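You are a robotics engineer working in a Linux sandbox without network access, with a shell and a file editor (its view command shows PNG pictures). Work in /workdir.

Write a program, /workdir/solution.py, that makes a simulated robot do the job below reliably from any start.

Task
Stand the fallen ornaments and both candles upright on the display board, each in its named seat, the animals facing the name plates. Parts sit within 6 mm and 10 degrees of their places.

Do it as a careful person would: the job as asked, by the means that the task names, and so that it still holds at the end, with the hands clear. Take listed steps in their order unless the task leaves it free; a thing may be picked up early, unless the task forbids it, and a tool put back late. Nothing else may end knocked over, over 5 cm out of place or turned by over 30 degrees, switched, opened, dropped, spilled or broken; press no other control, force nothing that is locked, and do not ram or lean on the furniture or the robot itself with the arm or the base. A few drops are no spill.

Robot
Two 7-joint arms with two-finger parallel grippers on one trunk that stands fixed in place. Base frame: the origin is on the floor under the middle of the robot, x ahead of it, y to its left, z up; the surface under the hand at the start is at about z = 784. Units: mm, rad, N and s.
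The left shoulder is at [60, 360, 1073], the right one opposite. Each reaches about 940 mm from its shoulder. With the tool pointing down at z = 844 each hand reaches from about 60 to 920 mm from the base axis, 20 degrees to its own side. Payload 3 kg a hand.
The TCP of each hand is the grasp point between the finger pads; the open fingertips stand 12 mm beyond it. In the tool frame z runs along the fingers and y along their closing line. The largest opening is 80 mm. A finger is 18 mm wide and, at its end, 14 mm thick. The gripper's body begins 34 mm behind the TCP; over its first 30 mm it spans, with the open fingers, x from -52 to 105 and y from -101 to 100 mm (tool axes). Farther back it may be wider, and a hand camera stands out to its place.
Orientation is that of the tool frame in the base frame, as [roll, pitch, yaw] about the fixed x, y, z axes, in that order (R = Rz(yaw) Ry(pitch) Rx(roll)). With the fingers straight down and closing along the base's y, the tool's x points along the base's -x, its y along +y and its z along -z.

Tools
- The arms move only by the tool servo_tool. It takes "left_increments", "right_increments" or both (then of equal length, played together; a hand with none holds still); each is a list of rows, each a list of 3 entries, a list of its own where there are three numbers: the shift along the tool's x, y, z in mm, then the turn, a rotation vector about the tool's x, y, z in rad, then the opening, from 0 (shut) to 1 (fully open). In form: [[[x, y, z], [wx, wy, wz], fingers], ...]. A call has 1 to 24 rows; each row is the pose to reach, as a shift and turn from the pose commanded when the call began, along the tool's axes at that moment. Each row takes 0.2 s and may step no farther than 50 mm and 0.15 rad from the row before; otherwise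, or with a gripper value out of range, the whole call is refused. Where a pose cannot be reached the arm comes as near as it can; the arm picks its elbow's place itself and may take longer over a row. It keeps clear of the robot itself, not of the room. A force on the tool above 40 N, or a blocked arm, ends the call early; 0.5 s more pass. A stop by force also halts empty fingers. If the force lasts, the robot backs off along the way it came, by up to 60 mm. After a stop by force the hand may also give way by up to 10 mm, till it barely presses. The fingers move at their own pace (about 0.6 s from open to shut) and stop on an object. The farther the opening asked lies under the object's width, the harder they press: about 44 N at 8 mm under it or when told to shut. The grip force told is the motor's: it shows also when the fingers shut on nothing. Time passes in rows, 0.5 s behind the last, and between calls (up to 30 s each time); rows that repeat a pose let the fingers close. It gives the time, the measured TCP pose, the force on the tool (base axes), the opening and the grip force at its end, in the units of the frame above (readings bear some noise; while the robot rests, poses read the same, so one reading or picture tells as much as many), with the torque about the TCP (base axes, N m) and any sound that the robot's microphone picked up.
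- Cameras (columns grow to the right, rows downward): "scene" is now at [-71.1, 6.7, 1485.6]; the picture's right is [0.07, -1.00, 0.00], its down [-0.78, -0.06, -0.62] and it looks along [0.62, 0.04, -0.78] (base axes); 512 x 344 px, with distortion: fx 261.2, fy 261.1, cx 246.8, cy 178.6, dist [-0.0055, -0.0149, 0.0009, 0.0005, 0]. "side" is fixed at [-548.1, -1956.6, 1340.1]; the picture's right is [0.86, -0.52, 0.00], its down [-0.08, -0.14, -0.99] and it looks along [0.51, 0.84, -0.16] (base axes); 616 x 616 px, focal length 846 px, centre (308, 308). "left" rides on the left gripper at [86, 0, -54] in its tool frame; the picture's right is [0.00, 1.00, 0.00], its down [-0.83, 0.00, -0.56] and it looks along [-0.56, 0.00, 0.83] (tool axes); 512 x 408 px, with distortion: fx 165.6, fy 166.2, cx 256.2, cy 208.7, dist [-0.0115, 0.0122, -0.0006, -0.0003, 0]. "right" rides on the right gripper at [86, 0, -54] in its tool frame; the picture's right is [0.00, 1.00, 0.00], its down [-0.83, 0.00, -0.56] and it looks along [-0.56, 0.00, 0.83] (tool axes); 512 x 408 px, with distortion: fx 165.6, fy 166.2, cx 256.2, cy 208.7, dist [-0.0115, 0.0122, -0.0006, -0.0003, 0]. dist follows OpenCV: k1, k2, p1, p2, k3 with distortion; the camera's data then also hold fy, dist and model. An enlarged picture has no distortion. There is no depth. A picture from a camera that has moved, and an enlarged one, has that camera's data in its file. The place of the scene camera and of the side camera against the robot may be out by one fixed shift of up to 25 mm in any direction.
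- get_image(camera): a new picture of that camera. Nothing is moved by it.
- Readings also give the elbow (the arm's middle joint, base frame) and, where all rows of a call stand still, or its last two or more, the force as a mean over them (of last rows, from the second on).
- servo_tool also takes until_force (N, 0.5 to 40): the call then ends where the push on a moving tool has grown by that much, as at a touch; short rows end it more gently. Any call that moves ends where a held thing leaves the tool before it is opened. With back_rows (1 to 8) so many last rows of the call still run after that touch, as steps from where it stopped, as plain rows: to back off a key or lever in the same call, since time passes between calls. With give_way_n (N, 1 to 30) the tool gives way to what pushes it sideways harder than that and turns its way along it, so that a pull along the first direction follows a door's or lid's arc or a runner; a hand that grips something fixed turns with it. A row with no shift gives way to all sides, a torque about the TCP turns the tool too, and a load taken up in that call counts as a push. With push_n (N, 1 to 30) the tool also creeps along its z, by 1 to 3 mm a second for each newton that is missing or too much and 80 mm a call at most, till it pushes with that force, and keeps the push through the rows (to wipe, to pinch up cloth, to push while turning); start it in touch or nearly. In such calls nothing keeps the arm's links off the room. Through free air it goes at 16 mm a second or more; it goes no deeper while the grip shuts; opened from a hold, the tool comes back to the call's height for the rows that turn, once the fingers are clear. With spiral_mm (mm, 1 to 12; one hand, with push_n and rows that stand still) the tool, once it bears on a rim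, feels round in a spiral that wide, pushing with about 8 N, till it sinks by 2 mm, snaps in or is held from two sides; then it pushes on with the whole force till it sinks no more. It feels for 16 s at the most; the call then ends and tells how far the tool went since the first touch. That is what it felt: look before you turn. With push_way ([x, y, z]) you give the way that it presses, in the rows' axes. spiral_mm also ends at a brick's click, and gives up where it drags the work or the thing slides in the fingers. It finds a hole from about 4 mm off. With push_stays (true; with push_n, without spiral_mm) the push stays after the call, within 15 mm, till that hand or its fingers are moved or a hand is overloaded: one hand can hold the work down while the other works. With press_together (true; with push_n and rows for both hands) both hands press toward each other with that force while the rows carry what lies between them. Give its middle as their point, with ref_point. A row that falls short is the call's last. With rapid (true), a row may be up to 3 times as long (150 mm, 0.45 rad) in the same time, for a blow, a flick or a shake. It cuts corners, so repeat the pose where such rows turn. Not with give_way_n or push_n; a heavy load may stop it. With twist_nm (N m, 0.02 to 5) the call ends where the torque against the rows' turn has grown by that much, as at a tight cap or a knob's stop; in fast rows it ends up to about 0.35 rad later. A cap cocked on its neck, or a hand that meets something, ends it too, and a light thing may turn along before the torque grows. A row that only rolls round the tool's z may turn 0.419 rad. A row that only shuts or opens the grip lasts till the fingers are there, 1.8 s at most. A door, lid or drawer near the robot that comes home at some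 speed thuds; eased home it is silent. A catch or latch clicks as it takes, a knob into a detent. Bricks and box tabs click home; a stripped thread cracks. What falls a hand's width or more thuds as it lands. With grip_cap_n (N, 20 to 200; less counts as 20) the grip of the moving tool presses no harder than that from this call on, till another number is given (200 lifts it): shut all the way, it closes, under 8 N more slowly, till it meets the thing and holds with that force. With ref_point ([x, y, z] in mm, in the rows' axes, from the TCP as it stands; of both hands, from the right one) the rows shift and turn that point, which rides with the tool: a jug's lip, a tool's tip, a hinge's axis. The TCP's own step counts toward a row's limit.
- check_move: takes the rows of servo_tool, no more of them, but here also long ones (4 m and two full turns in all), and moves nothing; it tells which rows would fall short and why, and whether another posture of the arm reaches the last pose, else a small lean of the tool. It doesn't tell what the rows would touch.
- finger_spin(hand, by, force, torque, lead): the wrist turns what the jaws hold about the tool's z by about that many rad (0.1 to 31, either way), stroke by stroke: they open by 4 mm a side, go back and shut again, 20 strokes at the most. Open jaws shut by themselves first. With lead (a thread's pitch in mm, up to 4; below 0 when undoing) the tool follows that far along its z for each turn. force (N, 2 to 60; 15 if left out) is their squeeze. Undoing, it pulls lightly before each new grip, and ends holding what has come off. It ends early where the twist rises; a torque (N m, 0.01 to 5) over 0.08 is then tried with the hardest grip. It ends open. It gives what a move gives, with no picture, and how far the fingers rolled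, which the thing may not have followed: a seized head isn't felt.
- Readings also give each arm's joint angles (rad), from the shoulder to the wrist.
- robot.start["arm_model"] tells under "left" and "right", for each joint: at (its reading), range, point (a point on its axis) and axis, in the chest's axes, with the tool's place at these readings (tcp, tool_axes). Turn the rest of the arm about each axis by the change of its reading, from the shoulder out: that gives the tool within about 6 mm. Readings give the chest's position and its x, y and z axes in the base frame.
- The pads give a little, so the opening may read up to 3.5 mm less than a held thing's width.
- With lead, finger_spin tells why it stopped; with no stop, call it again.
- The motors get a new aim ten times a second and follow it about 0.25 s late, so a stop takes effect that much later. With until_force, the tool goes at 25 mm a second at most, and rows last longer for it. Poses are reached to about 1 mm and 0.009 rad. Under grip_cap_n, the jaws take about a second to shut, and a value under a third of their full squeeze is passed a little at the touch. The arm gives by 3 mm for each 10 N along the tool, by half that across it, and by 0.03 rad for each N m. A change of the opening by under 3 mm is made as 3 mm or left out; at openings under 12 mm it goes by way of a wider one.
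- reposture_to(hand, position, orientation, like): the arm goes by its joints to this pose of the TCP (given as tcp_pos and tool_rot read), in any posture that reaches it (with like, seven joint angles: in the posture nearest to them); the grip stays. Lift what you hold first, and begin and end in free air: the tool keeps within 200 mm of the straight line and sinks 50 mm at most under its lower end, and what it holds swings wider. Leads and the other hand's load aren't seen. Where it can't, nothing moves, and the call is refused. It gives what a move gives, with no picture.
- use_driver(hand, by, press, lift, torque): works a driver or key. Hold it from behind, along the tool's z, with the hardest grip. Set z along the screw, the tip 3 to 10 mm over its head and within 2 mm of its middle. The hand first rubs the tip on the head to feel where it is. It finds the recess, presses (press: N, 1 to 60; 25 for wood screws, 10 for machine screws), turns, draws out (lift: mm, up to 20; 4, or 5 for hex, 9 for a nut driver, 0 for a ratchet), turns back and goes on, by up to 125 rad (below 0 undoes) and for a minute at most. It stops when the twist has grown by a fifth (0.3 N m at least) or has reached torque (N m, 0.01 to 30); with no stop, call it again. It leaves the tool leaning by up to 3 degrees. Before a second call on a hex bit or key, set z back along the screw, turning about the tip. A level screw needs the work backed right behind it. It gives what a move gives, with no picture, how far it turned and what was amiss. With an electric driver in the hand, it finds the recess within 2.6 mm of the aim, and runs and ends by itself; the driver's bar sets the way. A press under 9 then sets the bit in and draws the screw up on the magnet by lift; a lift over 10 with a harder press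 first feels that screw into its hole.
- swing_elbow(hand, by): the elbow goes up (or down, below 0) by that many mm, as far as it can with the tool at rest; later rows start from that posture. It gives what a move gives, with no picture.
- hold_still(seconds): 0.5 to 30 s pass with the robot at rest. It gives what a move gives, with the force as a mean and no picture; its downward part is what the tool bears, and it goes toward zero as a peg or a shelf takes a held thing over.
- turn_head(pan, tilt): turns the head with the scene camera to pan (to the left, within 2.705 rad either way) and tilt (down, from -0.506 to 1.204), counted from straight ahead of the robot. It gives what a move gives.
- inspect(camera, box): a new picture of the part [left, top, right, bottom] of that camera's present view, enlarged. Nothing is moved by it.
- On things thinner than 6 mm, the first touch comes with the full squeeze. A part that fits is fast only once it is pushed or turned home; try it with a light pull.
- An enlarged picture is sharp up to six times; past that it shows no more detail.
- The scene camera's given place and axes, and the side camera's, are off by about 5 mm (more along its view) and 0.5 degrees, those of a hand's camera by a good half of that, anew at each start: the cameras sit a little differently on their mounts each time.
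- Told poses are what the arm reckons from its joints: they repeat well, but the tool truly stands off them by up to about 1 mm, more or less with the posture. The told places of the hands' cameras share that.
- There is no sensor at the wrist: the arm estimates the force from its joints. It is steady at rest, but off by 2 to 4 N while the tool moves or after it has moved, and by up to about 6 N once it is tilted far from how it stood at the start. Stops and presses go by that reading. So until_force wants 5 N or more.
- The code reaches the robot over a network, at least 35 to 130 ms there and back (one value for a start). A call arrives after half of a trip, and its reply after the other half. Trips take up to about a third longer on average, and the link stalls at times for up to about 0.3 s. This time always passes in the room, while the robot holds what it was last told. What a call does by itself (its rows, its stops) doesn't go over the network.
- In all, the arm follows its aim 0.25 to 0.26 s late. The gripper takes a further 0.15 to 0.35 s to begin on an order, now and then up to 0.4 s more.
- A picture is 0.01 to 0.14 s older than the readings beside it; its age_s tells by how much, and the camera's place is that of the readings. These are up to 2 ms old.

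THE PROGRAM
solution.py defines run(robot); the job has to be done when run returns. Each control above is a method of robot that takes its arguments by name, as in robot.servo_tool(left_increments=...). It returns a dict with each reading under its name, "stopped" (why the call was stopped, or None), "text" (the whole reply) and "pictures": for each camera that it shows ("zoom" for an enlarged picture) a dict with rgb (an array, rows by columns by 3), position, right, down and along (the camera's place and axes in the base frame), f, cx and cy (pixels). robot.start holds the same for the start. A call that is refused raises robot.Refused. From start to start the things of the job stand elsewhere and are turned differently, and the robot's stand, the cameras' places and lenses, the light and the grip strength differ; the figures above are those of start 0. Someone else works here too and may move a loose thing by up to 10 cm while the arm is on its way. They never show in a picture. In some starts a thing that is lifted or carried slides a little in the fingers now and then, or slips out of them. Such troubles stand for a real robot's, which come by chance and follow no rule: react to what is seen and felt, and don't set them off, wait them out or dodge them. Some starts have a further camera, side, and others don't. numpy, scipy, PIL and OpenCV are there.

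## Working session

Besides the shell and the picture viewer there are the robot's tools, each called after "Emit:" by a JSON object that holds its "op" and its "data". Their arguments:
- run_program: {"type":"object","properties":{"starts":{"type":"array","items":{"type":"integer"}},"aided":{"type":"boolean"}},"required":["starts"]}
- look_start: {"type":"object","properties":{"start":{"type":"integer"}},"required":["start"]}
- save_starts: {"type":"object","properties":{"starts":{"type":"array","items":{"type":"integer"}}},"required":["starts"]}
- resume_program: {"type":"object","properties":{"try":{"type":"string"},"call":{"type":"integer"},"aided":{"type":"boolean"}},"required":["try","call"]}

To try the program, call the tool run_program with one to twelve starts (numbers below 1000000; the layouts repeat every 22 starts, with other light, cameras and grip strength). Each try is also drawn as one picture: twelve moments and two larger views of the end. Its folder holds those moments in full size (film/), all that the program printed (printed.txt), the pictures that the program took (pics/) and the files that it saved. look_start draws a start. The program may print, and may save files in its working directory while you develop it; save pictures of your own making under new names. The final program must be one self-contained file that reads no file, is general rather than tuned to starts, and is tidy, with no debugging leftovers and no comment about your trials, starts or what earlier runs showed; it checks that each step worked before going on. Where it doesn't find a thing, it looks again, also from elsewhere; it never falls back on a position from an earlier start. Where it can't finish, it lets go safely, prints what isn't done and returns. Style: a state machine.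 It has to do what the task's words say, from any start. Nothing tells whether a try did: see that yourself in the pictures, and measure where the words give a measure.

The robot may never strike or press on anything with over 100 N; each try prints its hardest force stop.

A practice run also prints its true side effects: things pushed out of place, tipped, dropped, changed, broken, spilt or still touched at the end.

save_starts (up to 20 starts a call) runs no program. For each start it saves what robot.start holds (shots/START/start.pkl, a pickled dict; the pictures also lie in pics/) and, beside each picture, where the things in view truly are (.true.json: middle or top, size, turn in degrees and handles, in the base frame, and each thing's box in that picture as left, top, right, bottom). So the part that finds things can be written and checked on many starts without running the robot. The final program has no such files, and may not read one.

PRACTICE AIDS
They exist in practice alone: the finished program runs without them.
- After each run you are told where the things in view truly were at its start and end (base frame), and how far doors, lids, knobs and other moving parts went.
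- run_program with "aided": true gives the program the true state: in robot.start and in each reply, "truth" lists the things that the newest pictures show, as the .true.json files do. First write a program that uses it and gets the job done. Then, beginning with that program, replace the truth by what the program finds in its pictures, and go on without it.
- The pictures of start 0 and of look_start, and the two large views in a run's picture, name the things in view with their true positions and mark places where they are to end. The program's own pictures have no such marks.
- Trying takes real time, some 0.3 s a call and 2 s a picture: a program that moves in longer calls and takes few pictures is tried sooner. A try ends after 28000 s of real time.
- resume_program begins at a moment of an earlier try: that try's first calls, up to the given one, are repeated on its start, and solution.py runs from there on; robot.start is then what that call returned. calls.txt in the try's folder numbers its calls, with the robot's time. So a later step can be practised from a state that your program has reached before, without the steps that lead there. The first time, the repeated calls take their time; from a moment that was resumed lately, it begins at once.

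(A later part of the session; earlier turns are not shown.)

```bash
cd /workdir; grep -n "home" src/*.py; cat src/62_reach.py src/70_plans.py; cat src/36_room.py; ls runs | grep ^031
```

```text
src/40_hand.py:23:        self.home = joints[0, costs[0].argmin()]
src/40_hand.py:175:        if np.abs(self.joints - self.home).max() > 0.15:
src/40_hand.py:176:            self.travel(self.home)
src/60_cell.py:84:            other_boxes, other_balls = hand.other.solid(hand.other.home if parked else None)


# ------------------------------------------------------------------ reaching

class Reach:
    """A hand's way to a goal: through free air to the entry, and straight on from there.

    The planners add what it is for: the thing's place at the goal, the grasp on it and its purpose,
    the seat, or the other hand's reach to take the thing over.
    """

    def __init__(self, hand, way, joints, cost, number):
        self.hand, self.entry, self.goal = hand, way[0], way[-1]
        self.joints, self.cost, self.number = joints, cost, number
        self.place = self.grasp = self.purpose = self.seat = self.takes = None

    def enter(self):
        self.hand.travel(self.joints[0], self.entry)


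def crowding(gaps, least, ample):
    """What it costs to pass this close to something; under the least gap it cannot be done."""
    return np.where(gaps < least, np.inf, 2 * (np.maximum(0, ample - gaps) / (ample - least)) ** 2)


def reaches(hand, ways, costs, obstacles, limit=192, load=NOTHING):
    """Yields those of the ways (n, k, 4, 4) that the arm can follow, roughly the cheapest first."""
    order, waiting = np.argsort(costs)[:min(limit, np.isfinite(costs).sum())], []
    while len(order):
        batch, order = order[:24], order[24:]
        joints, effort = hand.arm.postures(ways[batch, -1])
        tools, links = hand.arm.outline(joints.reshape(-1, 7))
        effort += crowding(np.minimum(obstacles.ball_gap(links), hand.arm.load_gap(tools, links, load)), 10, 45).reshape(effort.shape)
        effort += costs[batch, None] + 0.06 * np.abs(joints - hand.joints).sum(2)
        effort += 3 * (np.abs(joints[:, :, None] - hand.shunned).max(3) < 0.4).sum(2)
        for number, postures, efforts in zip(batch, joints, effort):
            waiting += [(efforts[k], number, postures[k]) for k in np.argsort(efforts)[:min(3, np.isfinite(efforts).sum())]]
        waiting.sort(key=lambda one: one[0])
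        while waiting and (not len(order) or waiting[0][0] < costs[order[0]] + 1):
            cost, number, posture = waiting.pop(0)
            path = hand.arm.follow(posture, ways[number])
            if path is None:
                continue
            tools, links = hand.arm.outline(path)
            own = ball_gaps(move_balls(tools, np.vstack([Gripper.at(OPENING).points, WRIST_BALLS])), hand.arm.column)
            if min(obstacles.ball_gap(links).min(), hand.arm.load_gap(tools, links, load).min()) > 8 and own.min() > 20:
                waiting = [one for one in waiting if one[1] != number]
                yield Reach(hand, ways[number], path, cost, number)


def viewpoints(hand, target, attitudes, distances):
    """Tool poses from which the hand's camera looks at the target; an attitude is (yaw, lean)."""
    mount = hand.cell.cameras[hand.name].mount
    tools = [hanging((0, 0, 0), yaw, lean) for yaw, lean in attitudes]
    return np.array([shifted(tool, target - apply(tool @ mount, Z * distance)) for distance in distances for tool in tools])


def plan_view(hand, points, distance, obstacles, screens, toll, leans):
    """A reach for a clear view of the points. The toll gives the costs of the ways (n, 3) from them to the eye."""
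    target = points.mean(0)
    tools = viewpoints(hand, target, itertools.product(range(0, 360, 20), leans), (distance, distance + 60, distance + 130))
    eyes = apply(tools, hand.cell.cameras[hand.name].mount[:3, 3])
    costs = crowding(obstacles.hand_gap(tools, hand.width), 20, 45) + np.linalg.norm(eyes - target, axis=1) / 120
    costs += toll(unit(eyes - target)) + [6 * screens.hide(eye, points).mean() for eye in eyes]
    return next(reaches(hand, tools[:, None], costs, obstacles), None)


def plan_look(hand, points, distance, earlier=(), subject=None):
    """A reach for a view from above, and from another side than the earlier eyes had."""
    def toll(ways):
        apart = np.arccos(np.clip(ways @ unit(np.reshape(earlier, (-1, 3)) - points.mean(0)).T, -1, 1)) / DEG
        return np.maximum(0, 0.7 - ways[:, 2]) * 4 + np.maximum(0, 50 - apart).sum(1) / 12

    cell = hand.cell
    leaves = [move_balls(subject.pose, subject.shape.foliage)] if subject else []
    screens = Obstacles([(np.eye(4), *ROBOT_STAND)], [hand.arm.column, *cell.screens(subject), *leaves])
    return plan_view(hand, points, distance, cell.obstacles(hand, parked=True), screens, toll, (0, 20, -20, 40))


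def plan_watch(holder, goal):
    """A reach for the other hand to watch from the side while the holder sets its load down and draws back."""
    cell, shape, tools = holder.cell, holder.load.shape, np.array([shifted(goal, Z * 16), goal, backed(goal, 35), backed(goal, 70)])
    path, room = holder.arm.follow(holder.joints, tools), cell.obstacles(holder.other)
    if path is None:
        return None
    solids = [holder.solid(joints, holder.grasp.opening) for joints in path]
    swaying = holder.arm.outline(path)[1].reshape(-1, 4) + (0, 0, 0, 18)
    obstacles = Obstacles(room.boxes.boxes + [box for boxes, _ in solids for box in boxes],
                          [room.balls, swaying] + [one for _, balls in solids for one in balls[1:]])
    frame = tools[0] @ inverse(holder.grasp.tool)
    screens = Obstacles(solids[0][0], holder.solid(path[0], gripper=False)[1] + cell.screens() + [move_balls(frame, shape.foliage)])
    return plan_view(holder.other, shape.landmarks(frame), 200, obstacles, screens,
                     lambda ways: 5 * (1 - np.abs(ways @ goal[:3, 1])), (0, 15, 30, 42))


# ------------------------------------------------------------------ planning

APPROACH, HOVER = 70.0, 45.0
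SEAT_LEAN, POT_SEAT_LEAN = 41, 86
STANDING_HEADROOM, LONGEST_DROP = 6.0, 10.0
PURPOSES = {"seat": 0.0, "stand": 3.0, "pass": 3.5, "lay": 14.0, "clear": 0.0, "shift": 0.0}
POT_ROOM, AMPLE_POT_ROOM = 40.0, 130.0
MEETING_PLACES = ((405, 0, 885), (385, 0, 915), (385, 0, 965), (385, 0, 1005))


def approaches(tools):
    return np.stack([backed(tools, distance) for distance in (APPROACH, 40, 15, 0)], 1)


def descents(tools):
    return np.stack([shifted(tools, Z * height) for height in (HOVER, 20, 0)], 1)


def clearance(obstacles, tools, opening):
    """The least clearance of the hand over each row of tool poses (n, k, 4, 4)."""
    flat = tools.reshape(-1, 4, 4)
    gaps = [obstacles.hand_gap(flat[first:first + 200], opening) for first in range(0, len(flat), 200)]
    return np.concatenate(gaps).reshape(tools.shape[:2]).min(1)


def seats_directly(shape, grasp):
    return grasp.lean <= (POT_SEAT_LEAN if shape.leafy else SEAT_LEAN) and not grasp.rough


def plan_lowering(hand, thing, grasp, places, costs, room):
    """A reach that sets the held thing down at one of the places, with this much room round it."""
    cell, tools = hand.cell, places @ grasp.tool
    obstacles, ways = cell.obstacles(hand, thing, parked=True), descents(tools)
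    others = np.vstack([NOTHING, *cell.screens(thing)])
    costs = costs + crowding(clearance(obstacles, np.concatenate([ways, approaches(tools)], 1), grasp.opening), 2, 10)
    costs += crowding(obstacles.hand_gap(ways[:, 0], grasp.opening), 5, 25) / 2
    for number in np.flatnonzero(np.isfinite(costs)):
        balls = move_balls(places[number], thing.shape.balls)
        costs[number] += crowding(ball_gaps(balls[None], others)[0], room, 2 * room + 10)
        costs[number] += crowding(obstacles.ball_gap(balls[None] + (0, 0, HOVER, 0))[0], 3, 10)
    reach = next(reaches(hand, ways, costs, obstacles, 48, grasp.carried(thing.shape)), None)
    if reach:
        reach.place = places[reach.number]
    return reach


def plan_seating(hand, thing, grasp):
    """A reach that sets the held thing into a free seat of its name; the reach's seat says which."""
    cell = hand.cell
    seats, places = zip(*[(seat, place) for seat in cell.free_seats(thing) for place in seat.poses(cell.board)])
    costs = np.array([grasp.lean / 30 + 0.002 * seat.centre[1] * -np.sign(hand.arm.shoulder[1]) for seat in seats])
    reach = plan_lowering(hand, thing, grasp, np.array(places), costs, 2)
    if reach:
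        reach.seat = seats[reach.number]
    return reach


def edge_costs(cell, shape, places):
    """What it costs to lay a thing down so near to the board or to the table's edge."""
    from_edge = apply(inverse(cell.room) @ places, shape.spheres[:, :3])[..., :2] - FURNITURE[0][0][:2]
    from_board = np.abs(apply(inverse(cell.board) @ places, shape.spheres[:, :3])[..., :2]) - BOARD_HALF
    overhang = np.maximum(0, FURNITURE[0][0][0] - apply(inverse(cell.room) @ places, shape.sign_centre)[:, 0] + 40)
    return crowding(from_edge.min((1, 2)), 25, 50) + crowding(from_board.max(2).min(1), 6, 12) + overhang / 40


def plan_putting(hand, thing, grasp, rotation):
    """A reach that puts the held thing on the free table before the board, tilted as by the rotation.

    Where the fingers reach a little lower than the thing, it is let go from their height.
    """
    cell, shape = hand.cell, thing.shape
    tool = shape.resting(rotation, (0, 0, 0)) @ grasp.tool
    drop = np.clip(3 - apply(tool, Gripper.at(grasp.opening).points[:, :3])[:, 2].min(), 0, LONGEST_DROP)
    wanted = 0.28 * hand.arm.shoulder[1] - cell.room[1, 3] if shape.leafy else np.clip(cell.free_seats(thing)[0].centre[1], -120, 120)
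    sites = list(itertools.product((-150, -200), range(-240, 241, 80), range(0, 360, 30)))
    places = np.array([cell.room @ shape.resting(turn(Z, yaw) @ rotation, (x, y, drop - BOARD_THICKNESS)) for x, y, yaw in sites])
    costs = np.array([abs(y - wanted) / 300 + (-150 - x) / 150 for x, y, _ in sites]) + edge_costs(cell, shape, places)
    if shape.leafy:
        wanted_room = cell.room_wanted([other for other in cell.placed(thing) if not other.seat])
        costs += np.maximum(0, AMPLE_POT_ROOM + 20 - ball_gaps(move_balls(places, shape.balls), wanted_room)) / 30
    return plan_lowering(hand, thing, grasp, places, costs + drop / 3, 35)


def plan_laying(hand, thing, grasp, frame):
    """A reach that lays the thing on the free table as it lay at this pose; once it is held, in the best way that there is.

    One that lay on its back is tipped, so that it rolls onto its side.
    """
    shape, rotations = thing.shape, [frame[:3, :3]]
    if hand.load:
        rests = [rest @ spin[:3, :3] for rest in shape.rests if rest[2, 2] > -0.9 for spin in shape.variants(np.eye(4))]
        tipped = [frame[:3, :3] @ turn(X, roll) for roll in (22, -22) if frame[2, 2] < -0.9]
        rotations = sorted(rests, key=lambda rest: rest[2] @ grasp.tool[:3, 2])[:3] + tipped + rotations + [hand.load_pose[:3, :3]]
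    return next(filter(None, (plan_putting(hand, thing, grasp, rotation) for rotation in rotations)), None)


def plan_shifting(hand, thing, grasp, frame):
    """A reach that lays the thing down as it lay at this pose, but a little farther from the others."""
    def room(places):
        return ball_gaps(move_balls(np.array(places), shape.balls), others)

    cell, shape = hand.cell, thing.shape
    others, obstacles = np.vstack([NOTHING, *cell.screens(thing)]), cell.obstacles(hand, thing, parked=True)
    shifts = np.array([(x, side * y, 0) for x in (-5, -15, -30) for y in range(30, 81, 10) for side in (1, -1)], float)
    costs = np.linalg.norm(shifts, axis=1) / 150 + crowding(-shifts[:, 0], 0, 15) / 2
    places, halfway = (np.array([shifted(frame, cell.board[:3, :3] @ shift * part) for shift in shifts]) for part in (1, 0.5))
    ways = approaches(places @ grasp.tool)
    costs += edge_costs(cell, shape, places) + crowding(room(places), 5, 100) + np.where(room(halfway) < room([frame]), np.inf, 0)
    costs += crowding(clearance(obstacles, np.concatenate([ways, shifted(halfway @ grasp.tool, Z * 12)[:, None]], 1), grasp.opening), 1, 10)
    reach = next(reaches(hand, ways, costs, obstacles), None)
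    if reach:
        reach.place = places[reach.number]
    return reach


def mutual_gaps(one, other, relative, fine=False):
    """Gaps between two grippers, for poses (n, 4, 4) of the other in the frame of the one."""
    def gaps(gripper, frames, of):
        return gripper.boxes.distance(apply(frames, (of.fine_points if fine else of.points)[:, :3])).min(1)

    return np.minimum(gaps(one, relative, other), gaps(other, inverse(relative), one))


def passing_gap(given, taken, relative):
    """The least gap between the grippers while the taker comes in and the giver draws back."""
    coming = np.array([backed(relative, distance) for distance in (0, 12, 30, 60)])
    going = np.array([shifted(relative, Z * distance) for distance in (0, 12, 30, 60)])
    return min(mutual_gaps(Gripper.at(given.width), Gripper.at(taken.opening), coming, True).min(),
               mutual_gaps(Gripper.at(given.opening), Gripper.at(taken.width), going, True).min())


@functools.cache
def takings(shape):
    """The grasps by which a second hand may take a thing over, as tool poses in its frame."""
    options = [(grasp, variant @ grasp.tool) for grasp in shape.grasps if seats_directly(shape, grasp)
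               for variant in shape.variants(np.eye(4))]
    return [grasp for grasp, _ in options], np.array([tool for _, tool in options])


@functools.cache
def partners(shape, grasp):
    """The best grasps for taking the thing from a hand that holds it like this, with what they cost."""
    grasps, tools = takings(shape)
    relative, own = inverse(grasp.tool) @ tools, np.array([other.cost + other.lean / 30 for other in grasps])
    narrowest = Gripper.at(min(other.opening for other in grasps))
    least, found = own + crowding(mutual_gaps(Gripper.at(grasp.width), narrowest, relative), 2.5, 10), []
    for number in np.argsort(least)[:min(60, np.isfinite(least).sum())]:
        if len(found) > 3 and least[number] > found[3][0]:
            break
        other = grasps[number]
        cost = own[number] + crowding(passing_gap(grasp, other, relative[number]), 2.5, 10)
        if np.isfinite(cost):
            found = sorted(found + [(float(cost), Grasp(tools[number], other.width, other.cost))], key=lambda one: one[0])
    return found


def meeting_poses(giver, grasp, other, upright):
    """Poses of a thing between the hands, such that each hand comes from its own side and from above."""
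    ahead, side = grasp.tool[:3, 2], np.sign(giver.arm.shoulder[1])
    across = unit(other.tool[:3, 2] - ahead)
    down = -Z if upright else ahead + other.tool[:3, 2]
    own = tool_pose((grasp.tool[:3, 3] + other.tool[:3, 3]) / 2, down - across * (down @ across), across)
    attitudes = list(itertools.product((0, 30, -30, 60, -60), (0, 30, 60), (0, 25, -25)))
    frames = [pose(turn(Z, yaw) @ turn(Y, -pitch) @ turn(X, roll)) @ tool_pose((0, 0, 0), -Z, Y * side) @ inverse(own)
              for yaw, pitch, roll in attitudes]
    tolls = (0.004, 0.04, 0.02) if upright else (0.004, 0.002, 0.004)
    costs = [np.abs(attitude) @ tolls + place[2] / 100 for place in MEETING_PLACES for attitude in attitudes]
    return np.array([shifted(frame, place) for place in MEETING_PLACES for frame in frames]), np.array(costs) - min(costs)


def plan_pass(giver, thing, grasp):
    """The giver's reach to a meeting of the hands; with it comes the taker's reach."""
    cell, taker, obstacles = giver.cell, giver.other, giver.cell.obstacles(without=thing)
    seatings = [(cost, plan_seating(taker, thing, other), other) for cost, other in partners(thing.shape, grasp)[:4]]
    for seating, other in sorted([(cost + reach.cost, other) for cost, reach, other in seatings if reach], key=lambda one: one[0]):
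        frames, costs = meeting_poses(giver, grasp, other, thing.shape.leafy)
        costs += crowding(obstacles.ball_gap(move_balls(frames, thing.shape.balls)), 15, 35)
        giving, taking = approaches(frames @ grasp.tool), approaches(frames @ other.tool)
        costs += crowding(np.minimum(clearance(obstacles, giving, grasp.opening), clearance(obstacles, taking, other.opening)), 15, 35)
        clear = np.flatnonzero(np.isfinite(costs))
        for hand, ways in ((giver, giving), (taker, taking)) if len(clear) else ():
            costs[clear] += 0.7 * hand.arm.postures(ways[clear, -1])[1].min(1)
        for gives in itertools.islice(reaches(giver, giving, costs, obstacles, 24, grasp.carried(thing.shape)), 6):
            arm = giver.solid(gives.joints[-1], gripper=False)[1]
            way, arms = taking[[gives.number]], Obstacles(obstacles.boxes.boxes, [obstacles.balls, *arm])
            held = Obstacles(arms.boxes.boxes, [arms.balls, move_balls(frames[gives.number], thing.shape.foliage)])
            takes = next(reaches(taker, way, crowding(clearance(arms, way, other.opening), 8, 20), held), None)
            if takes and Obstacles([(np.eye(4), *ROBOT_STAND)], taker.solid(takes.joints[-1], gripper=False)[1]).hand_gap(
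                    giving[gives.number], grasp.opening).min() > 8:
                gives.takes, takes.grasp = takes, other
                gives.cost = (gives.cost + takes.cost) / 2 + seating - seatings[0][0]
                return gives
    return None


def plan_onward(hand, thing, grasp, purpose, picked_at):
    if purpose == "seat":
        return plan_seating(hand, thing, grasp)
    if purpose == "pass":
        return plan_pass(hand, thing, grasp)
    if purpose == "shift":
        return plan_shifting(hand, thing, grasp, picked_at)
    if purpose in ("lay", "clear"):
        return plan_laying(hand, thing, grasp, picked_at)
    return plan_putting(hand, thing, grasp, np.eye(3))


def purpose_cost(shape, grasp, purpose):
    """How ill a grasp suits a purpose: to seat the thing, stand it up, pass it on, or just to move it."""
    if purpose == "seat":
        return grasp.lean / 30 if seats_directly(shape, grasp) else np.inf
    if purpose == "stand":
        return float(crowding(grasp.headroom, STANDING_HEADROOM, 16))
    if purpose == "pass":
        return partners(shape, grasp)[0][0] if partners(shape, grasp) else np.inf
    return 0.0


def pick_obstacles(cell, thing):
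    """What a hand must keep clear of to grip the thing, the ground that it lies on included."""
    ground = pose(None, (*thing.centre[:2], min(thing.shape.lowest(thing.pose) + 1.5, cell.ground(thing.centre) + 3)))
    return cell.obstacles(without=thing, more=[(ground, (-70, -70, -9), (70, 70, 0))])


def pick_options(cell, thing, rough):
    """The grasps that there is room for: each with the thing's pose that it belongs to, its way in and its cost."""
    shape, obstacles, options = thing.shape, pick_obstacles(cell, thing), []
    frames, floor = shape.variants(thing.pose), thing.shape.lowest(thing.pose)
    for grasp in [grasp for grasp in shape.grasps if rough or not grasp.rough]:
        tools = frames @ grasp.tool
        lowest = apply(tools, Gripper.at(grasp.opening).points[:, :3])[..., 2].min(1)
        options += [(grasp, frames[k], tools[k]) for k in np.flatnonzero((lowest > floor + 1) & (tools[:, 2, 2] < 0.15))]
    if not options:
        return [], [], None, np.zeros(0)
    grasps, frames, tools = zip(*options)
    ways, openings = approaches(np.array(tools)), np.array([grasp.opening for grasp in grasps])
    costs, everything = np.array([grasp.cost for grasp in grasps]), cell.obstacles()
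    for failed in thing.failed_grips:
        relative = inverse(failed) @ ways[:, -1]
        costs += 3 * ((np.abs(np.einsum("nii->ni", relative)).min(1) > 0.93) & (np.linalg.norm(relative[:, :3, 3], axis=1) < 8))
    for opening in set(openings):
        same = openings == opening
        passed = np.concatenate([ways[same], shifted(ways[same, -1:], Z * 30)], 1)
        costs[same] += crowding(clearance(obstacles, passed, opening), 1, 9)
        costs[same] += crowding(clearance(everything, ways[same, :1], opening), 4, 25) / 2
    return grasps, frames, ways, costs


def purpose_costs(shape, grasps, costs, purpose, bound):
    """The costs of the grasps with those of a purpose added. Passes are slow to judge, so only the likely ones are."""
    costs, totals = costs + PURPOSES[purpose], np.full(len(costs), np.inf)
    for number in np.argsort(costs)[:(costs < bound).sum()]:
        if purpose == "pass" and np.isfinite(totals).sum() > 24 and costs[number] > totals.min():
            break
        totals[number] = costs[number] + purpose_cost(shape, grasps[number], purpose)
    return totals


def plan_pick(cell, thing, purposes):
    """The best reach to grip the thing for one of the purposes; with it come its grasp and purpose."""
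    grasps, frames, ways, costs = pick_options(cell, thing, "shift" in purposes)
    best = None
    for purpose in purposes if np.isfinite(costs).any() else ():
        totals = purpose_costs(thing.shape, grasps, costs, purpose, best.cost if best else np.inf)
        for hand in cell.hands.values():
            tried = set()
            for reach in reaches(hand, ways, totals, cell.obstacles(hand, parked=True)):
                grasp = grasps[reach.number]
                if len(tried) > 8 or (best and reach.cost > best.cost):
                    break
                onward = None if grasp in tried else plan_onward(hand, thing, grasp, purpose, frames[reach.number])
                tried.add(grasp)
                if onward:
                    reach.cost += onward.cost / 2
                    reach.grasp, reach.place, reach.purpose = grasp, frames[reach.number], purpose
                    best = reach if best is None or reach.cost < best.cost else best
                    break
    return best


# ---------------------------------------------- the board and the room round it
# Places are in the board's frame: origin in the middle of its top, x away from the name plates.
# The room's frame is the board's as it is first found.

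TABLE_HEIGHT = 784.0
BOARD_HALF = np.array([65.0, 340.0])
BOARD_THICKNESS = 17.0
POCKET_DEPTH, FELT_DEPTH = 6.0, 3.2
PLATE_X, PLATE_Z, PLATE_HALF = -51.5, 1.0, np.array([9.45, 34.4])
SEAT_X = 11.0
TABLE_TOP = (((-340, -380), (417, 385)), ((-340, 0), (-20, 520)))
FURNITURE = (
    ((-333, -369, -800), (417, 1200, -BOARD_THICKNESS)),                      # table
    ((412, -1500, -800), (700, 1500, 1500)),                                  # wall
    ((-28, 377, -20), (417, 513, 1500)),                                      # pillar
    ((-90, 505, -20), (417, 1200, 1500)),                                     # other people's things
    ((200, -1500, -800), (417, -495, -40)),                                   # dresser
    ((355, -1500, -40), (417, -495, 1500)),                                   # mirror
    ((220, -1500, 140), (417, -510, 1500)))                                   # curtain
BOARD_BOX = ((*-BOARD_HALF, -BOARD_THICKNESS), (*BOARD_HALF, 0))
BEHIND_BOARD = ((70, -480, -20), (417, 385, 205))
FRESHENER = Shape.strung(np.array([0, 0, 20, 46]), np.array([0, 0, 185, 46]))
ROBOT_STAND = ((-400, -500, 0), (170, 500, 742))                              # in the base frame


class Seat:
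    def __init__(self, name, y, length, width):
        self.name, self.centre, self.half = name, np.array([SEAT_X, y, 0.0]), np.array([length, width]) / 2
        self.round = name == "candle"

    def poses(self, board):
        """The ways in which its thing may stand in it; an animal has one, facing the name plate."""
        folds = SHAPES[self.name].folds
        return np.array([board @ pose(turn(Z, 180 + 360 * k / folds), self.centre - Z * POCKET_DEPTH) for k in range(folds)])


SEATS = [Seat("spray", 289.6, 38.7, 38.7), Seat("panda", 206.7, 54.6, 36.2), Seat("rhino", 123.8, 57.6, 39.2),
         Seat("candle", 40.8, 53.1, 53.1), Seat("candle", -42.2, 53.1, 53.1), Seat("lion", -123.3, 57.1, 31.2),
         Seat("tiger", -200.4, 87.9, 33.2), Seat("pot", -295.6, 59.5, 59.5)]

# The pot comes last, because its flowers overhang the seats beside it.
ORDER = ("panda", "rhino", "lion", "spray", "candle", "candle", "tiger", "pot")
031_start0
031_start1
031_start13
031_start16
031_start2
031_start20
031_start21
031_start3
031_start4
031_start5
031_start6
031_start8
```

```bash
cd /workdir; cat dev/offline.py | head -60; cat dev/record.py; cat src/64_survey.py; sed -n 60,152p src/50_camera.py
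```

```text
import pickle,sys,time,json,glob
sys.path.insert(0,'/workdir/tools')
from grid import grid
np.set_printoptions(precision=2,suppress=True,linewidth=200)
class OffCam:
    def __init__(s,name): s.cell=None; s.name=name; s.error=np.eye(4); s.cast=np.zeros(3); s.anchor=None; s.hand=name in HANDS
def old_views(run,cams):
    out=[]
    for p in pickle.load(open(f'/workdir/runs/{run}/shots.pkl','rb')):
        if p['cam'] not in cams: continue
        boxes=[]
        for h,T,w in (('left',p['TL'],p['wl']),('right',p['TR'],p['wr'])): boxes+=(Gripper.at(w).in_view if h==p['cam'] else Gripper.at(w).boxes).moved(T)
        v=View(cams[p['cam']],p,boxes,np.vstack([move_balls(T,WRIST_BALLS) for T in (p['TL'],p['TR'])])); v.tag=p['tag']; v.rgb=p['rgb']; out.append(v)
    return out
def draw(v,pts,size=320,zoom=True,cols=None):
    uv=v.pixels(pts)
    if not len(uv): return np.zeros((size,size,3),np.uint8)
    c=(uv.min(0)+uv.max(0))/2; k=size/(np.ptp(uv,axis=0).max()*1.3)
    if not zoom: c=v.size/2; k=size/v.size.max()
    M=np.array([[k,0,size/2-k*c[0]],[0,k,size/2-k*c[1]]])
    im=cv2.warpAffine(v.rgb[:,:,::-1].copy(),M,(size,size),flags=cv2.INTER_CUBIC); im=cv2.convertScaleAbs(im,alpha=110/max(im.mean(),50))
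    for i,u in enumerate(uv@M[:,:2].T+M[:,2]): cv2.circle(im,tuple((u*8).astype(int)),5,(255,0,255) if cols is None or cols[i] else (0,255,0),-1,cv2.LINE_AA,3)
    return im
def six(T): return np.r_[T[:3,3],Rotation.from_matrix(T[:3,:3]).as_euler('xyz',degrees=True)]
def load_rec(run,final=True):
    d=pickle.load(open(sorted(glob.glob(f'/workdir/runs/{run}*/rec.pkl'),key=len)[0],'rb')); cams={n:OffCam(n) for n in('left','right','scene')}
    for r in d['views']:
        r['things']=[('pot' if n=='flo'+'wers' else n,p) for n,p in r['things']]; r['tag']=r['tag'].replace('flo'+'wers','pot')
        if 'fitted' in r and r['fitted'][0]=='flo'+'wers': r['fitted']=('pot',r['fitted'][1])
    for n,c in cams.items(): c.error=d['errors'][n]; c.cast=d['casts'][n]
    d['cams']=cams; cc=Cell.__new__(Cell); cc.board=cc.room=d['board']
    for c in cams.values(): c.cell=cc
    def view(i):
        r=d['views'][i]; p=dict(r['picture']); p['rgb']=cv2.imdecode(p['jpg'],1)
        v=View(cams[r['cam']],p,[b for n,h in r['hands'].items() for b in (Gripper.at(h[1]).in_view if n==r['cam'] else Gripper.at(h[1]).boxes).moved(h[0])],r['balls']); v.rgb=p['rgb']; v.tag=r['tag']; v.rec=r; v.number=i; v.told=r.get('anchor',np.eye(4))@v.told; return v
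    d['view']=view; d['tags']=[(r['cam'],r['tag']) for r in d['views']]
    d['of']=lambda tag,hand: [view(i) for i,(c,t) in enumerate(d['tags']) if t==tag and (c!='scene')==hand]
    return d
def known(d,i,name=None,k=0):
    r=d['views'][i]; P=[p for n,p in r['things'] if n==name]; return P[k]
def screens_of(d,i,name,k=0):
    r=d['views'][i]; skip=[j for j,(n,p) in enumerate(r['things']) if n==name][k]
    return [move_balls(p,SHAPES[n].balls) for j,(n,p) in enumerate(r['things']) if j!=skip and p is not None]
def show(v,shape,frame,size=280,screens=()):
    p=shape.outline(frame,v.eye)[0]; return draw(v,p,size,cols=v.sees(p,screens))
def true_of(d,name):
    out={}
    for r in d['views']:
        for t in r['truth'] or ():
            if name in t['name'] and 'small' not in t['name'] and 'snuffer' not in t['name']: out[tuple(np.round(np.array(t['centre'])/30))]=t
    return list(out.values())
def cell_at(d,i,n=0):
    c=Cell(FakeRobot(n)); r=d['views'][i]; c.board=c.room=d['board']; c.freshener=r['freshener']
    for t,(_,p),s in zip(c.things,r['things'],r['seats']): t.pose=p; t.seat=None if s is None else SEATS[s]
    for h in c.hands.values(): c.robot.set(h.name,h.arm.outline(h.home[None])[0][0],h.home)
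    c.readings.update(c.robot.r); return c

import pickle,time
np.set_printoptions(precision=2,suppress=True,linewidth=200)
def six(T): return np.r_[T[:3,3],Rotation.from_matrix(T[:3,:3]).as_euler('xyz',degrees=True)]
REC=[]; TAG=['']; LOG=open('log.txt','w')
def log(*a): print(*a,file=LOG,flush=True)
_vi=View.__init__
def _vinit(s,camera,picture,boxes,balls):
    _vi(s,camera,picture,boxes,balls); c=camera.cell; s.number=len(REC)
    REC.append(dict(picture={**{k:picture[k] for k in('position','right','down','along','f','cx','cy')},'jpg':cv2.imencode('.jpg',picture['rgb'],[cv2.IMWRITE_JPEG_QUALITY,97,cv2.IMWRITE_JPEG_SAMPLING_FACTOR,cv2.IMWRITE_JPEG_SAMPLING_FACTOR_444])[1]},cam=camera.name,boxes=boxes,balls=balls,tag=TAG[0],
      truth=c.readings.get('truth'),error=camera.error.copy(),cast=camera.cast.copy(),board=c.board,time=c.readings['time_s'],
      things=[(t.name,t.pose) for t in c.things],seats=[t.seat and SEATS.index(t.seat) for t in c.things],freshener=c.freshener,hands={n:(h.tool,h.width,h.joints,h.load and h.load.name,h.load and h.load_pose) for n,h in c.hands.items()}))
View.__init__=_vinit
def dump(c):
    pickle.dump(dict(views=REC,board=c.room,errors={n:k.error for n,k in c.cameras.items()},casts={n:k.cast for n,k in c.cameras.items()},
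       start={k:v for k,v in c.robot.start.items() if k!='pictures'}),open('rec.pkl','wb'))


# ---------------------------------------------------- looking round the table

BOARD_PLAY = (30, 30, 3, 0.0002, 0.0002, 0.05)
NEARBY_PLAY = (2, 2, 0.5, 0.0002, 0.0002, 0.003)
SLIDING_PLAY = (8, 8, 0.01, 0.00001, 0.00001, 0.02)
FIXED = (0.01,) * 3 + (0.00001,) * 3


def spot_board(cell):
    """Finds the board roughly with the head's camera. If that fails, the head turns and the hands draw back."""
    scene, (pan, tilt) = cell.cameras["scene"], cell.readings["head pan, tilt"]
    for draw_back in (False, True):
        for hand in cell.hands.values() if draw_back else ():
            hand.line(shifted(hand.tool, (min(0, 300 - hand.tool[0, 3]), 0, max(0, 1080 - hand.tool[2, 3]))), touch=TOUCH_N)
        for aside in (0, 0.35, -0.35):
            if abs(cell.readings["head pan, tilt"][0] - pan - aside) > 0.05:
                cell.call("turn_head", pan=pan + aside, tilt=tilt)
                scene.adopt(cell.call("get_image", camera="scene")["pictures"]["scene"])
            near = pose(None, (550, 0, TABLE_HEIGHT + BOARD_THICKNESS))
            board, score = match_board(scene.look(), near, 300, range(-24, 25, 3), 5)
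            if score > 0.6:
                return board
    raise Trouble("the display board is not to be seen")


def board_balls(board, ys, radius):
    return move_balls(board, np.array([(0, y, 0, radius) for y in ys], float))


def measure_cast(view, board):
    """The camera's colour cast, from the bare table in front of the board."""
    points = apply(board, [(x, y, -BOARD_THICKNESS) for x in range(-150, -80, 10) for y in range(-330, 331, 15)])
    points = points[view.sees(points)]
    if len(points) > 15:
        view.camera.cast[1:] = np.clip(np.median(view.sample(view.tones, points[None])[0], 0) - TABLE_TONE, -0.12, 0.12)[1:]


def board_views(hand):
    """Pictures of the board from several sides, taken with the hand's camera."""
    cell, views = hand.cell, []
    side = math.copysign(110, hand.arm.shoulder[1])
    for yaw, lean in ((0, 0), (0, 25), (80, 0), (170, -15), (-80, 0)):
        attitudes = [(yaw + more, lean) for more in (0, 15, -15)]
        tools = np.vstack([viewpoints(hand, apply(cell.board, (x, side, 0)), attitudes, (230, 270, 320)) for x in (-10, -70)])
        obstacles = cell.obstacles(hand)
        costs = crowding(obstacles.hand_gap(tools, hand.width), 25, 45) + np.arange(len(tools)) / 10
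        reach = next(reaches(hand, tools[:, None], costs, obstacles), None)
        if reach:
            reach.enter()
            views.append(cell.cameras[hand.name].look(board_balls(cell.board, (side - 130, side + 130), 100)))
            if len(views) == 1:
                board, score = match_board(views[0], cell.board, 60, range(-4, 5), 3)
                cell.board = cell.room = board if score > 0.5 else cell.board
                measure_cast(views[0], cell.board)
    return views


def close_views(camera, board):
    return [camera.look(board_balls(board, (y,), 100)) for y in (-220, 0, 220)]


def align_cameras(cell):
    """Finds the board exactly, and by it the errors in the mounts of all three cameras."""
    scene = cell.cameras["scene"]
    cell.board = cell.room = spot_board(cell)
    views = []
    for hand in cell.hands.values():
        hand.other.park()
        views += board_views(hand)
        hand.park()
    cell.board, met = calibrate(cell.board, views, BOARD_PLAY, (4, 4, 4, 0.007, 0.007, 0.007), cell.screens())
    cell.room = cell.board
    if met < 0.6:
        raise Trouble("the hands' cameras do not make out the board")
    whole = scene.look(board_balls(cell.board, (-300, 300), 130))
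    seen, _ = match_board(whole, cell.board, 70, range(-3, 4), 3)
    scene.error = inverse(scene.mount) @ shifted(scene.frame, (cell.board - seen)[:3, 3])
    calibrate(cell.board, close_views(scene, cell.board), FIXED, (15, 15, 15, 0.009, 0.009, 0.009), cell.screens())
    measure_cast(whole, cell.board)


def board_stays(cell, view):
    """Checks in a wide picture of the head's that the board lies where it did. If not, it is found again."""
    def moved(board):
        return np.linalg.norm(apply(board @ inverse(cell.board), seen) - seen, axis=1).max() > 2.5

    screens = cell.screens() + [move_balls(hand.tool, hand.load_balls()) for hand in cell.hands.values() if hand.load]
    edges = board_edges(cell.board, view.eye)[0]
    seen = edges[view.sees(edges, screens)]
    board, met = calibrate(cell.board, [view], SLIDING_PLAY, FIXED, screens)
    if len(seen) < 0.15 * len(edges) or (met > 0.5 and not moved(board)):
        return True
    matched = match_board(view, cell.board, 110, range(-20, 21, 2), 4, screens)[0]
    views = close_views(view.camera, matched)
    guesses = [cell.board, board, calibrate(matched, views, SLIDING_PLAY, FIXED, screens)[0]]
    fits = [calibrate(guess, views, SLIDING_PLAY, FIXED, screens) for guess in guesses]
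    board, met = max(fits, key=lambda one: one[1] - 0.1 * moved(one[0]))
    if met < 0.6 or not moved(board):
        return True
    for thing in cell.placed():
        if cell.on_board(thing.pose[:3, 3]):
            thing.pose = board @ inverse(cell.board) @ thing.pose
    for camera in cell.cameras.values():
        camera.anchor = None
    cell.board = board
    return False
        return self.frame[:3, 3]

    @property
    def distance(self):
        """About how far off the table is in the middle of the picture."""
        return (self.eye[2] - TABLE_HEIGHT - 20) / max(-self.frame[2, 2], 0.4)

    def pixels(self, points):
        seen = apply(inverse(self.frame), points.reshape(-1, 3))
        pixels = seen[:, :2] / np.maximum(seen[:, 2:], 1e-3) * self.focal + self.middle
        return pixels.reshape(points.shape[:-1] + (2,))

    def inside(self, points):
        pixels = self.pixels(points)
        return ((pixels > 1) & (pixels < self.size - 2)).all(-1)

    def sample(self, image, points):
        """The image's values at a grid of points (rows, columns, 3)."""
        pixels = np.clip(self.pixels(points), -9, 9999).astype(np.float32)
        return cv2.remap(image, pixels[..., 0], pixels[..., 1], cv2.INTER_LINEAR, borderMode=cv2.BORDER_REPLICATE)

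    def sees(self, points, screens=()):
        """Which points are in the picture and hidden neither by the robot nor by the given balls."""
        flat, eye = points.reshape(-1, 3), self.eye
        hidden = screened(eye, flat, np.vstack([self.balls, *screens])) | self.boxes.cut(eye, flat, 1.5)
        return (self.inside(flat) & ~hidden).reshape(points.shape[:-1])

    def edges(self, points, normals, reach, mixes):
        """How far along each normal the nearest clear edge lies, and how clear it is (0 to 1).

        Only a rise of a point's mix of the tones counts; where the mix is all zero, any change does.
        """
        pixel = np.linalg.norm(points - self.eye, axis=1).mean() / self.focal
        step = max(0.2, pixel / 2)
        count = math.ceil(reach / step) + 4
        offsets = np.arange(-count, count + 1) * step
        rays = points[:, None] + normals[:, None] * offsets[:, None]
        slopes = ndimage.gaussian_filter1d(self.sample(self.tones, rays), 2, axis=1, order=1) * 5
        strength = np.where(mixes.any(1)[:, None], np.maximum(np.einsum("nsk,nk->ns", slopes, mixes), 0),
                            np.linalg.norm(slopes * (1, 2.5, 2), axis=2))
        best = (strength * np.exp(-0.5 * (offsets / reach) ** 2))[:, 4:-4].argmax(1) + 4
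        before, peak, after = (strength[np.arange(len(points)), best + k] for k in (-1, 0, 1))
        found = offsets[best] + step * np.clip(0.5 * (before - after) / np.minimum(before - 2 * peak + after, -1e-9), -1, 1)
        usable = self.inside(rays[:, [0, -1]]).all(1) & (np.abs(found) < reach)
        return found, np.minimum(peak / 0.15, 1) * usable


class Camera:
    """The head's camera or a hand's, with the error of its mount as far as that is known."""

    def __init__(self, cell, name):
        self.cell, self.name, self.hand = cell, name, cell.hands.get(name)
        self.error, self.cast, self.anchor = np.eye(4), np.zeros(3), None
        self.adopt(cell.robot.start["pictures"][name])

    def adopt(self, picture):
        self.mount = inverse(self.hand.tool) @ camera_frame(picture) if self.hand else camera_frame(picture)
        self.focal, self.middle = picture["f"], np.array([picture["cx"], picture["cy"]])
        self.size = np.array(picture["rgb"].shape[1::-1])

    @property
    def frame(self):
        return (self.hand.tool @ self.mount if self.hand else self.mount) @ self.error

    def look(self, balls=None):
        """An enlarged picture of the given balls, or the whole picture."""
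        low, high = np.zeros(2), self.size
        if balls is not None:
            balls = move_balls(inverse(self.frame), np.array(balls, float).reshape(-1, 4))
            rim = (balls[:, None, :3] + balls[:, None, 3:] * np.vstack([np.eye(3), -np.eye(3)])).reshape(-1, 3)
            pixels = np.clip(rim[:, :2] / np.maximum(rim[:, 2:], 5) * self.focal + self.middle, 0, self.size)
            half = self.size * max(1 / 12, (np.ptp(pixels, axis=0) / self.size).max() / 2)
            middle = np.clip((pixels.min(0) + pixels.max(0)) / 2, half, self.size - half)
            low, high = middle - half, middle + half
        reply = self.cell.call("inspect", camera=self.name, box=[int(round(edge)) for edge in (*low, *high)])
        boxes, balls = [], []
        for hand in self.cell.hands.values():
            gripper = Gripper.at(hand.width)
            boxes += (gripper.in_view if hand is self.hand else gripper.boxes).moved(hand.tool)
            balls += hand.solid(gripper=False)[1]
        return View(self, reply["pictures"]["zoom"], boxes, np.vstack(balls))


def sensitivity(frame, points, normals):
    """How far each point moves along its normal for a small twist in the given frame."""
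    normals = normals @ frame[:3, :3]
    return np.hstack([normals, np.cross(apply(inverse(frame), points), normals)])


def robust(offsets, clearness, reach, worth):
    """Weights for the edges of one picture, which together count as so many independent ones."""
    weights = clearness / (1 + (offsets / (0.35 * reach)) ** 2)
    return np.sqrt(weights * min(1.0, worth / max(weights.sum(), 1e-9)))
```

```bash
cd /workdir; PYTHONPATH=tools python3 - <<'EOF'
from sub import *
sub('src/50_camera.py','''    "pale": ((0.5, 0.01, -0.1), (0.4, 0.06, 0.12))}''','''    "pale": ((0.5, 0.01, -0.1), (0.4, 0.06, 0.12)), "blossom": ((-0.3, 0.7, 0.6), (0.8, 0.35, 0.3))}''')
sub('src/54_finder.py','''def picture_plane(sight''','''def turned_by_foliage(shape, frame, view):
    """The quarter turn of a square pot at which its foliage best covers the plant in the picture, and is not in the table."""
    def merit(turned):
        own = (sketch(shape, inverse(sight) @ turned, distance / 8, 45) == len(shape.parts) + 1) & seen
        sunk = TABLE_HEIGHT - (move_balls(turned, shape.foliage) @ (0, 0, 1, -1)).min()
        return plant[own].sum() ** 2 / ((plant.sum() + 1) * (own.sum() + 1)) - max(0, sunk - 45) / 500 + 0.06 * (turned is frame)

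    centre = apply(frame, Z * shape.sign_centre[2])
    sight, distance = looking(view.eye, centre), np.linalg.norm(centre - view.eye)
    plane = picture_plane(sight, distance, 8, 45)
    seen = view.sees(plane)
    plant = view.sample(view.tint("leaf") + view.tint("blossom"), plane) * seen
    DEBUG.append([round(float(merit(one)),2) for one in [frame] + [frame @ pose(turn(Z, yaw)) for yaw in (90, 180, 270)]])
    return max([frame] + [frame @ pose(turn(Z, yaw)) for yaw in (90, 180, 270)], key=merit)


def picture_plane(sight''')
EOF
cat > /tmp/e8.py <<'EOF'
DEBUG=[]
import os
sh=SHAPES['pot']
for run in sys.argv[1:]:
  for r in sorted(glob.glob(f'/workdir/runs/{run}_start*')):
    name=os.path.basename(r)
    if not os.path.exists(r+'/rec.pkl'): continue
    d=load_rec(name); tags=d['tags']
    for i,(cam,tag) in enumerate(tags):
        if cam=='scene' and tag.startswith('choose') and i+2<len(tags):
            f0=known(d,i,'pot')
            if f0 is None: continue
            v=d['view'](i)
            # is this the pot's zoom?
            u=v.pixels(apply(f0,sh.centre)[None])[0]
            if v.focal>900 or np.abs(u/v.size-0.5).max()>0.3: continue
            k=i+1
            while k<len(tags)-1 and tags[k][0]!='scene' and tags[k][1].startswith('choose'): k+=1
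            f=known(d,k,'pot')
            if f is None: continue
            g=turned_by_foliage(sh,f,v)
            print(name,i,k,round(v.focal),'tilt',round(math.degrees(math.acos(min(1,f[2,2])))),DEBUG[-1],'' if g is f else 'CHANGED')
EOF
tools/run.sh /tmp/e8.py 031 032 030
```

```text
(no output)
```

```bash
cd /workdir; cat > /tmp/e9.py <<'EOF'
d=load_rec('031_start0')
for i,(cam,tag) in enumerate(d['tags']):
    if tag.startswith('choose'): v=d['view'](i); print(i,cam,tag,round(v.focal),v.size)
EOF
tools/run.sh /tmp/e9.py | head -30
```

```text
27 scene choose  1551 [512 346]
28 left choose  447 [512 410]
42 scene choose  1572 [512 346]
43 right choose  420 [512 410]
44 scene choose  1549 [512 346]
45 left choose  416 [512 410]
59 scene choose  1551 [512 346]
60 right choose  425 [512 410]
63 scene choose  1551 [512 346]
64 right choose  423 [512 410]
67 scene choose  1572 [512 346]
68 right choose  423 [512 410]
82 scene choose  1551 [512 346]
83 left choose  434 [512 410]
95 scene choose  1422 [512 346]
96 left choose  483 [512 410]
108 scene choose  1549 [512 346]
109 right choose  500 [512 410]
121 scene choose  1570 [512 346]
122 left choose  494 [512 410]
123 scene choose  1570 [512 346]
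124 right choose  600 [512 410]
125 scene choose  1568 [512 346]
126 right choose  538 [512 410]
129 scene choose  1552 [512 346]
130 left choose  492 [512 410]
131 scene choose  1570 [512 346]
132 right choose  600 [512 410]
146 scene choose  1552 [512 346]
147 left choose  494 [512 410]
```

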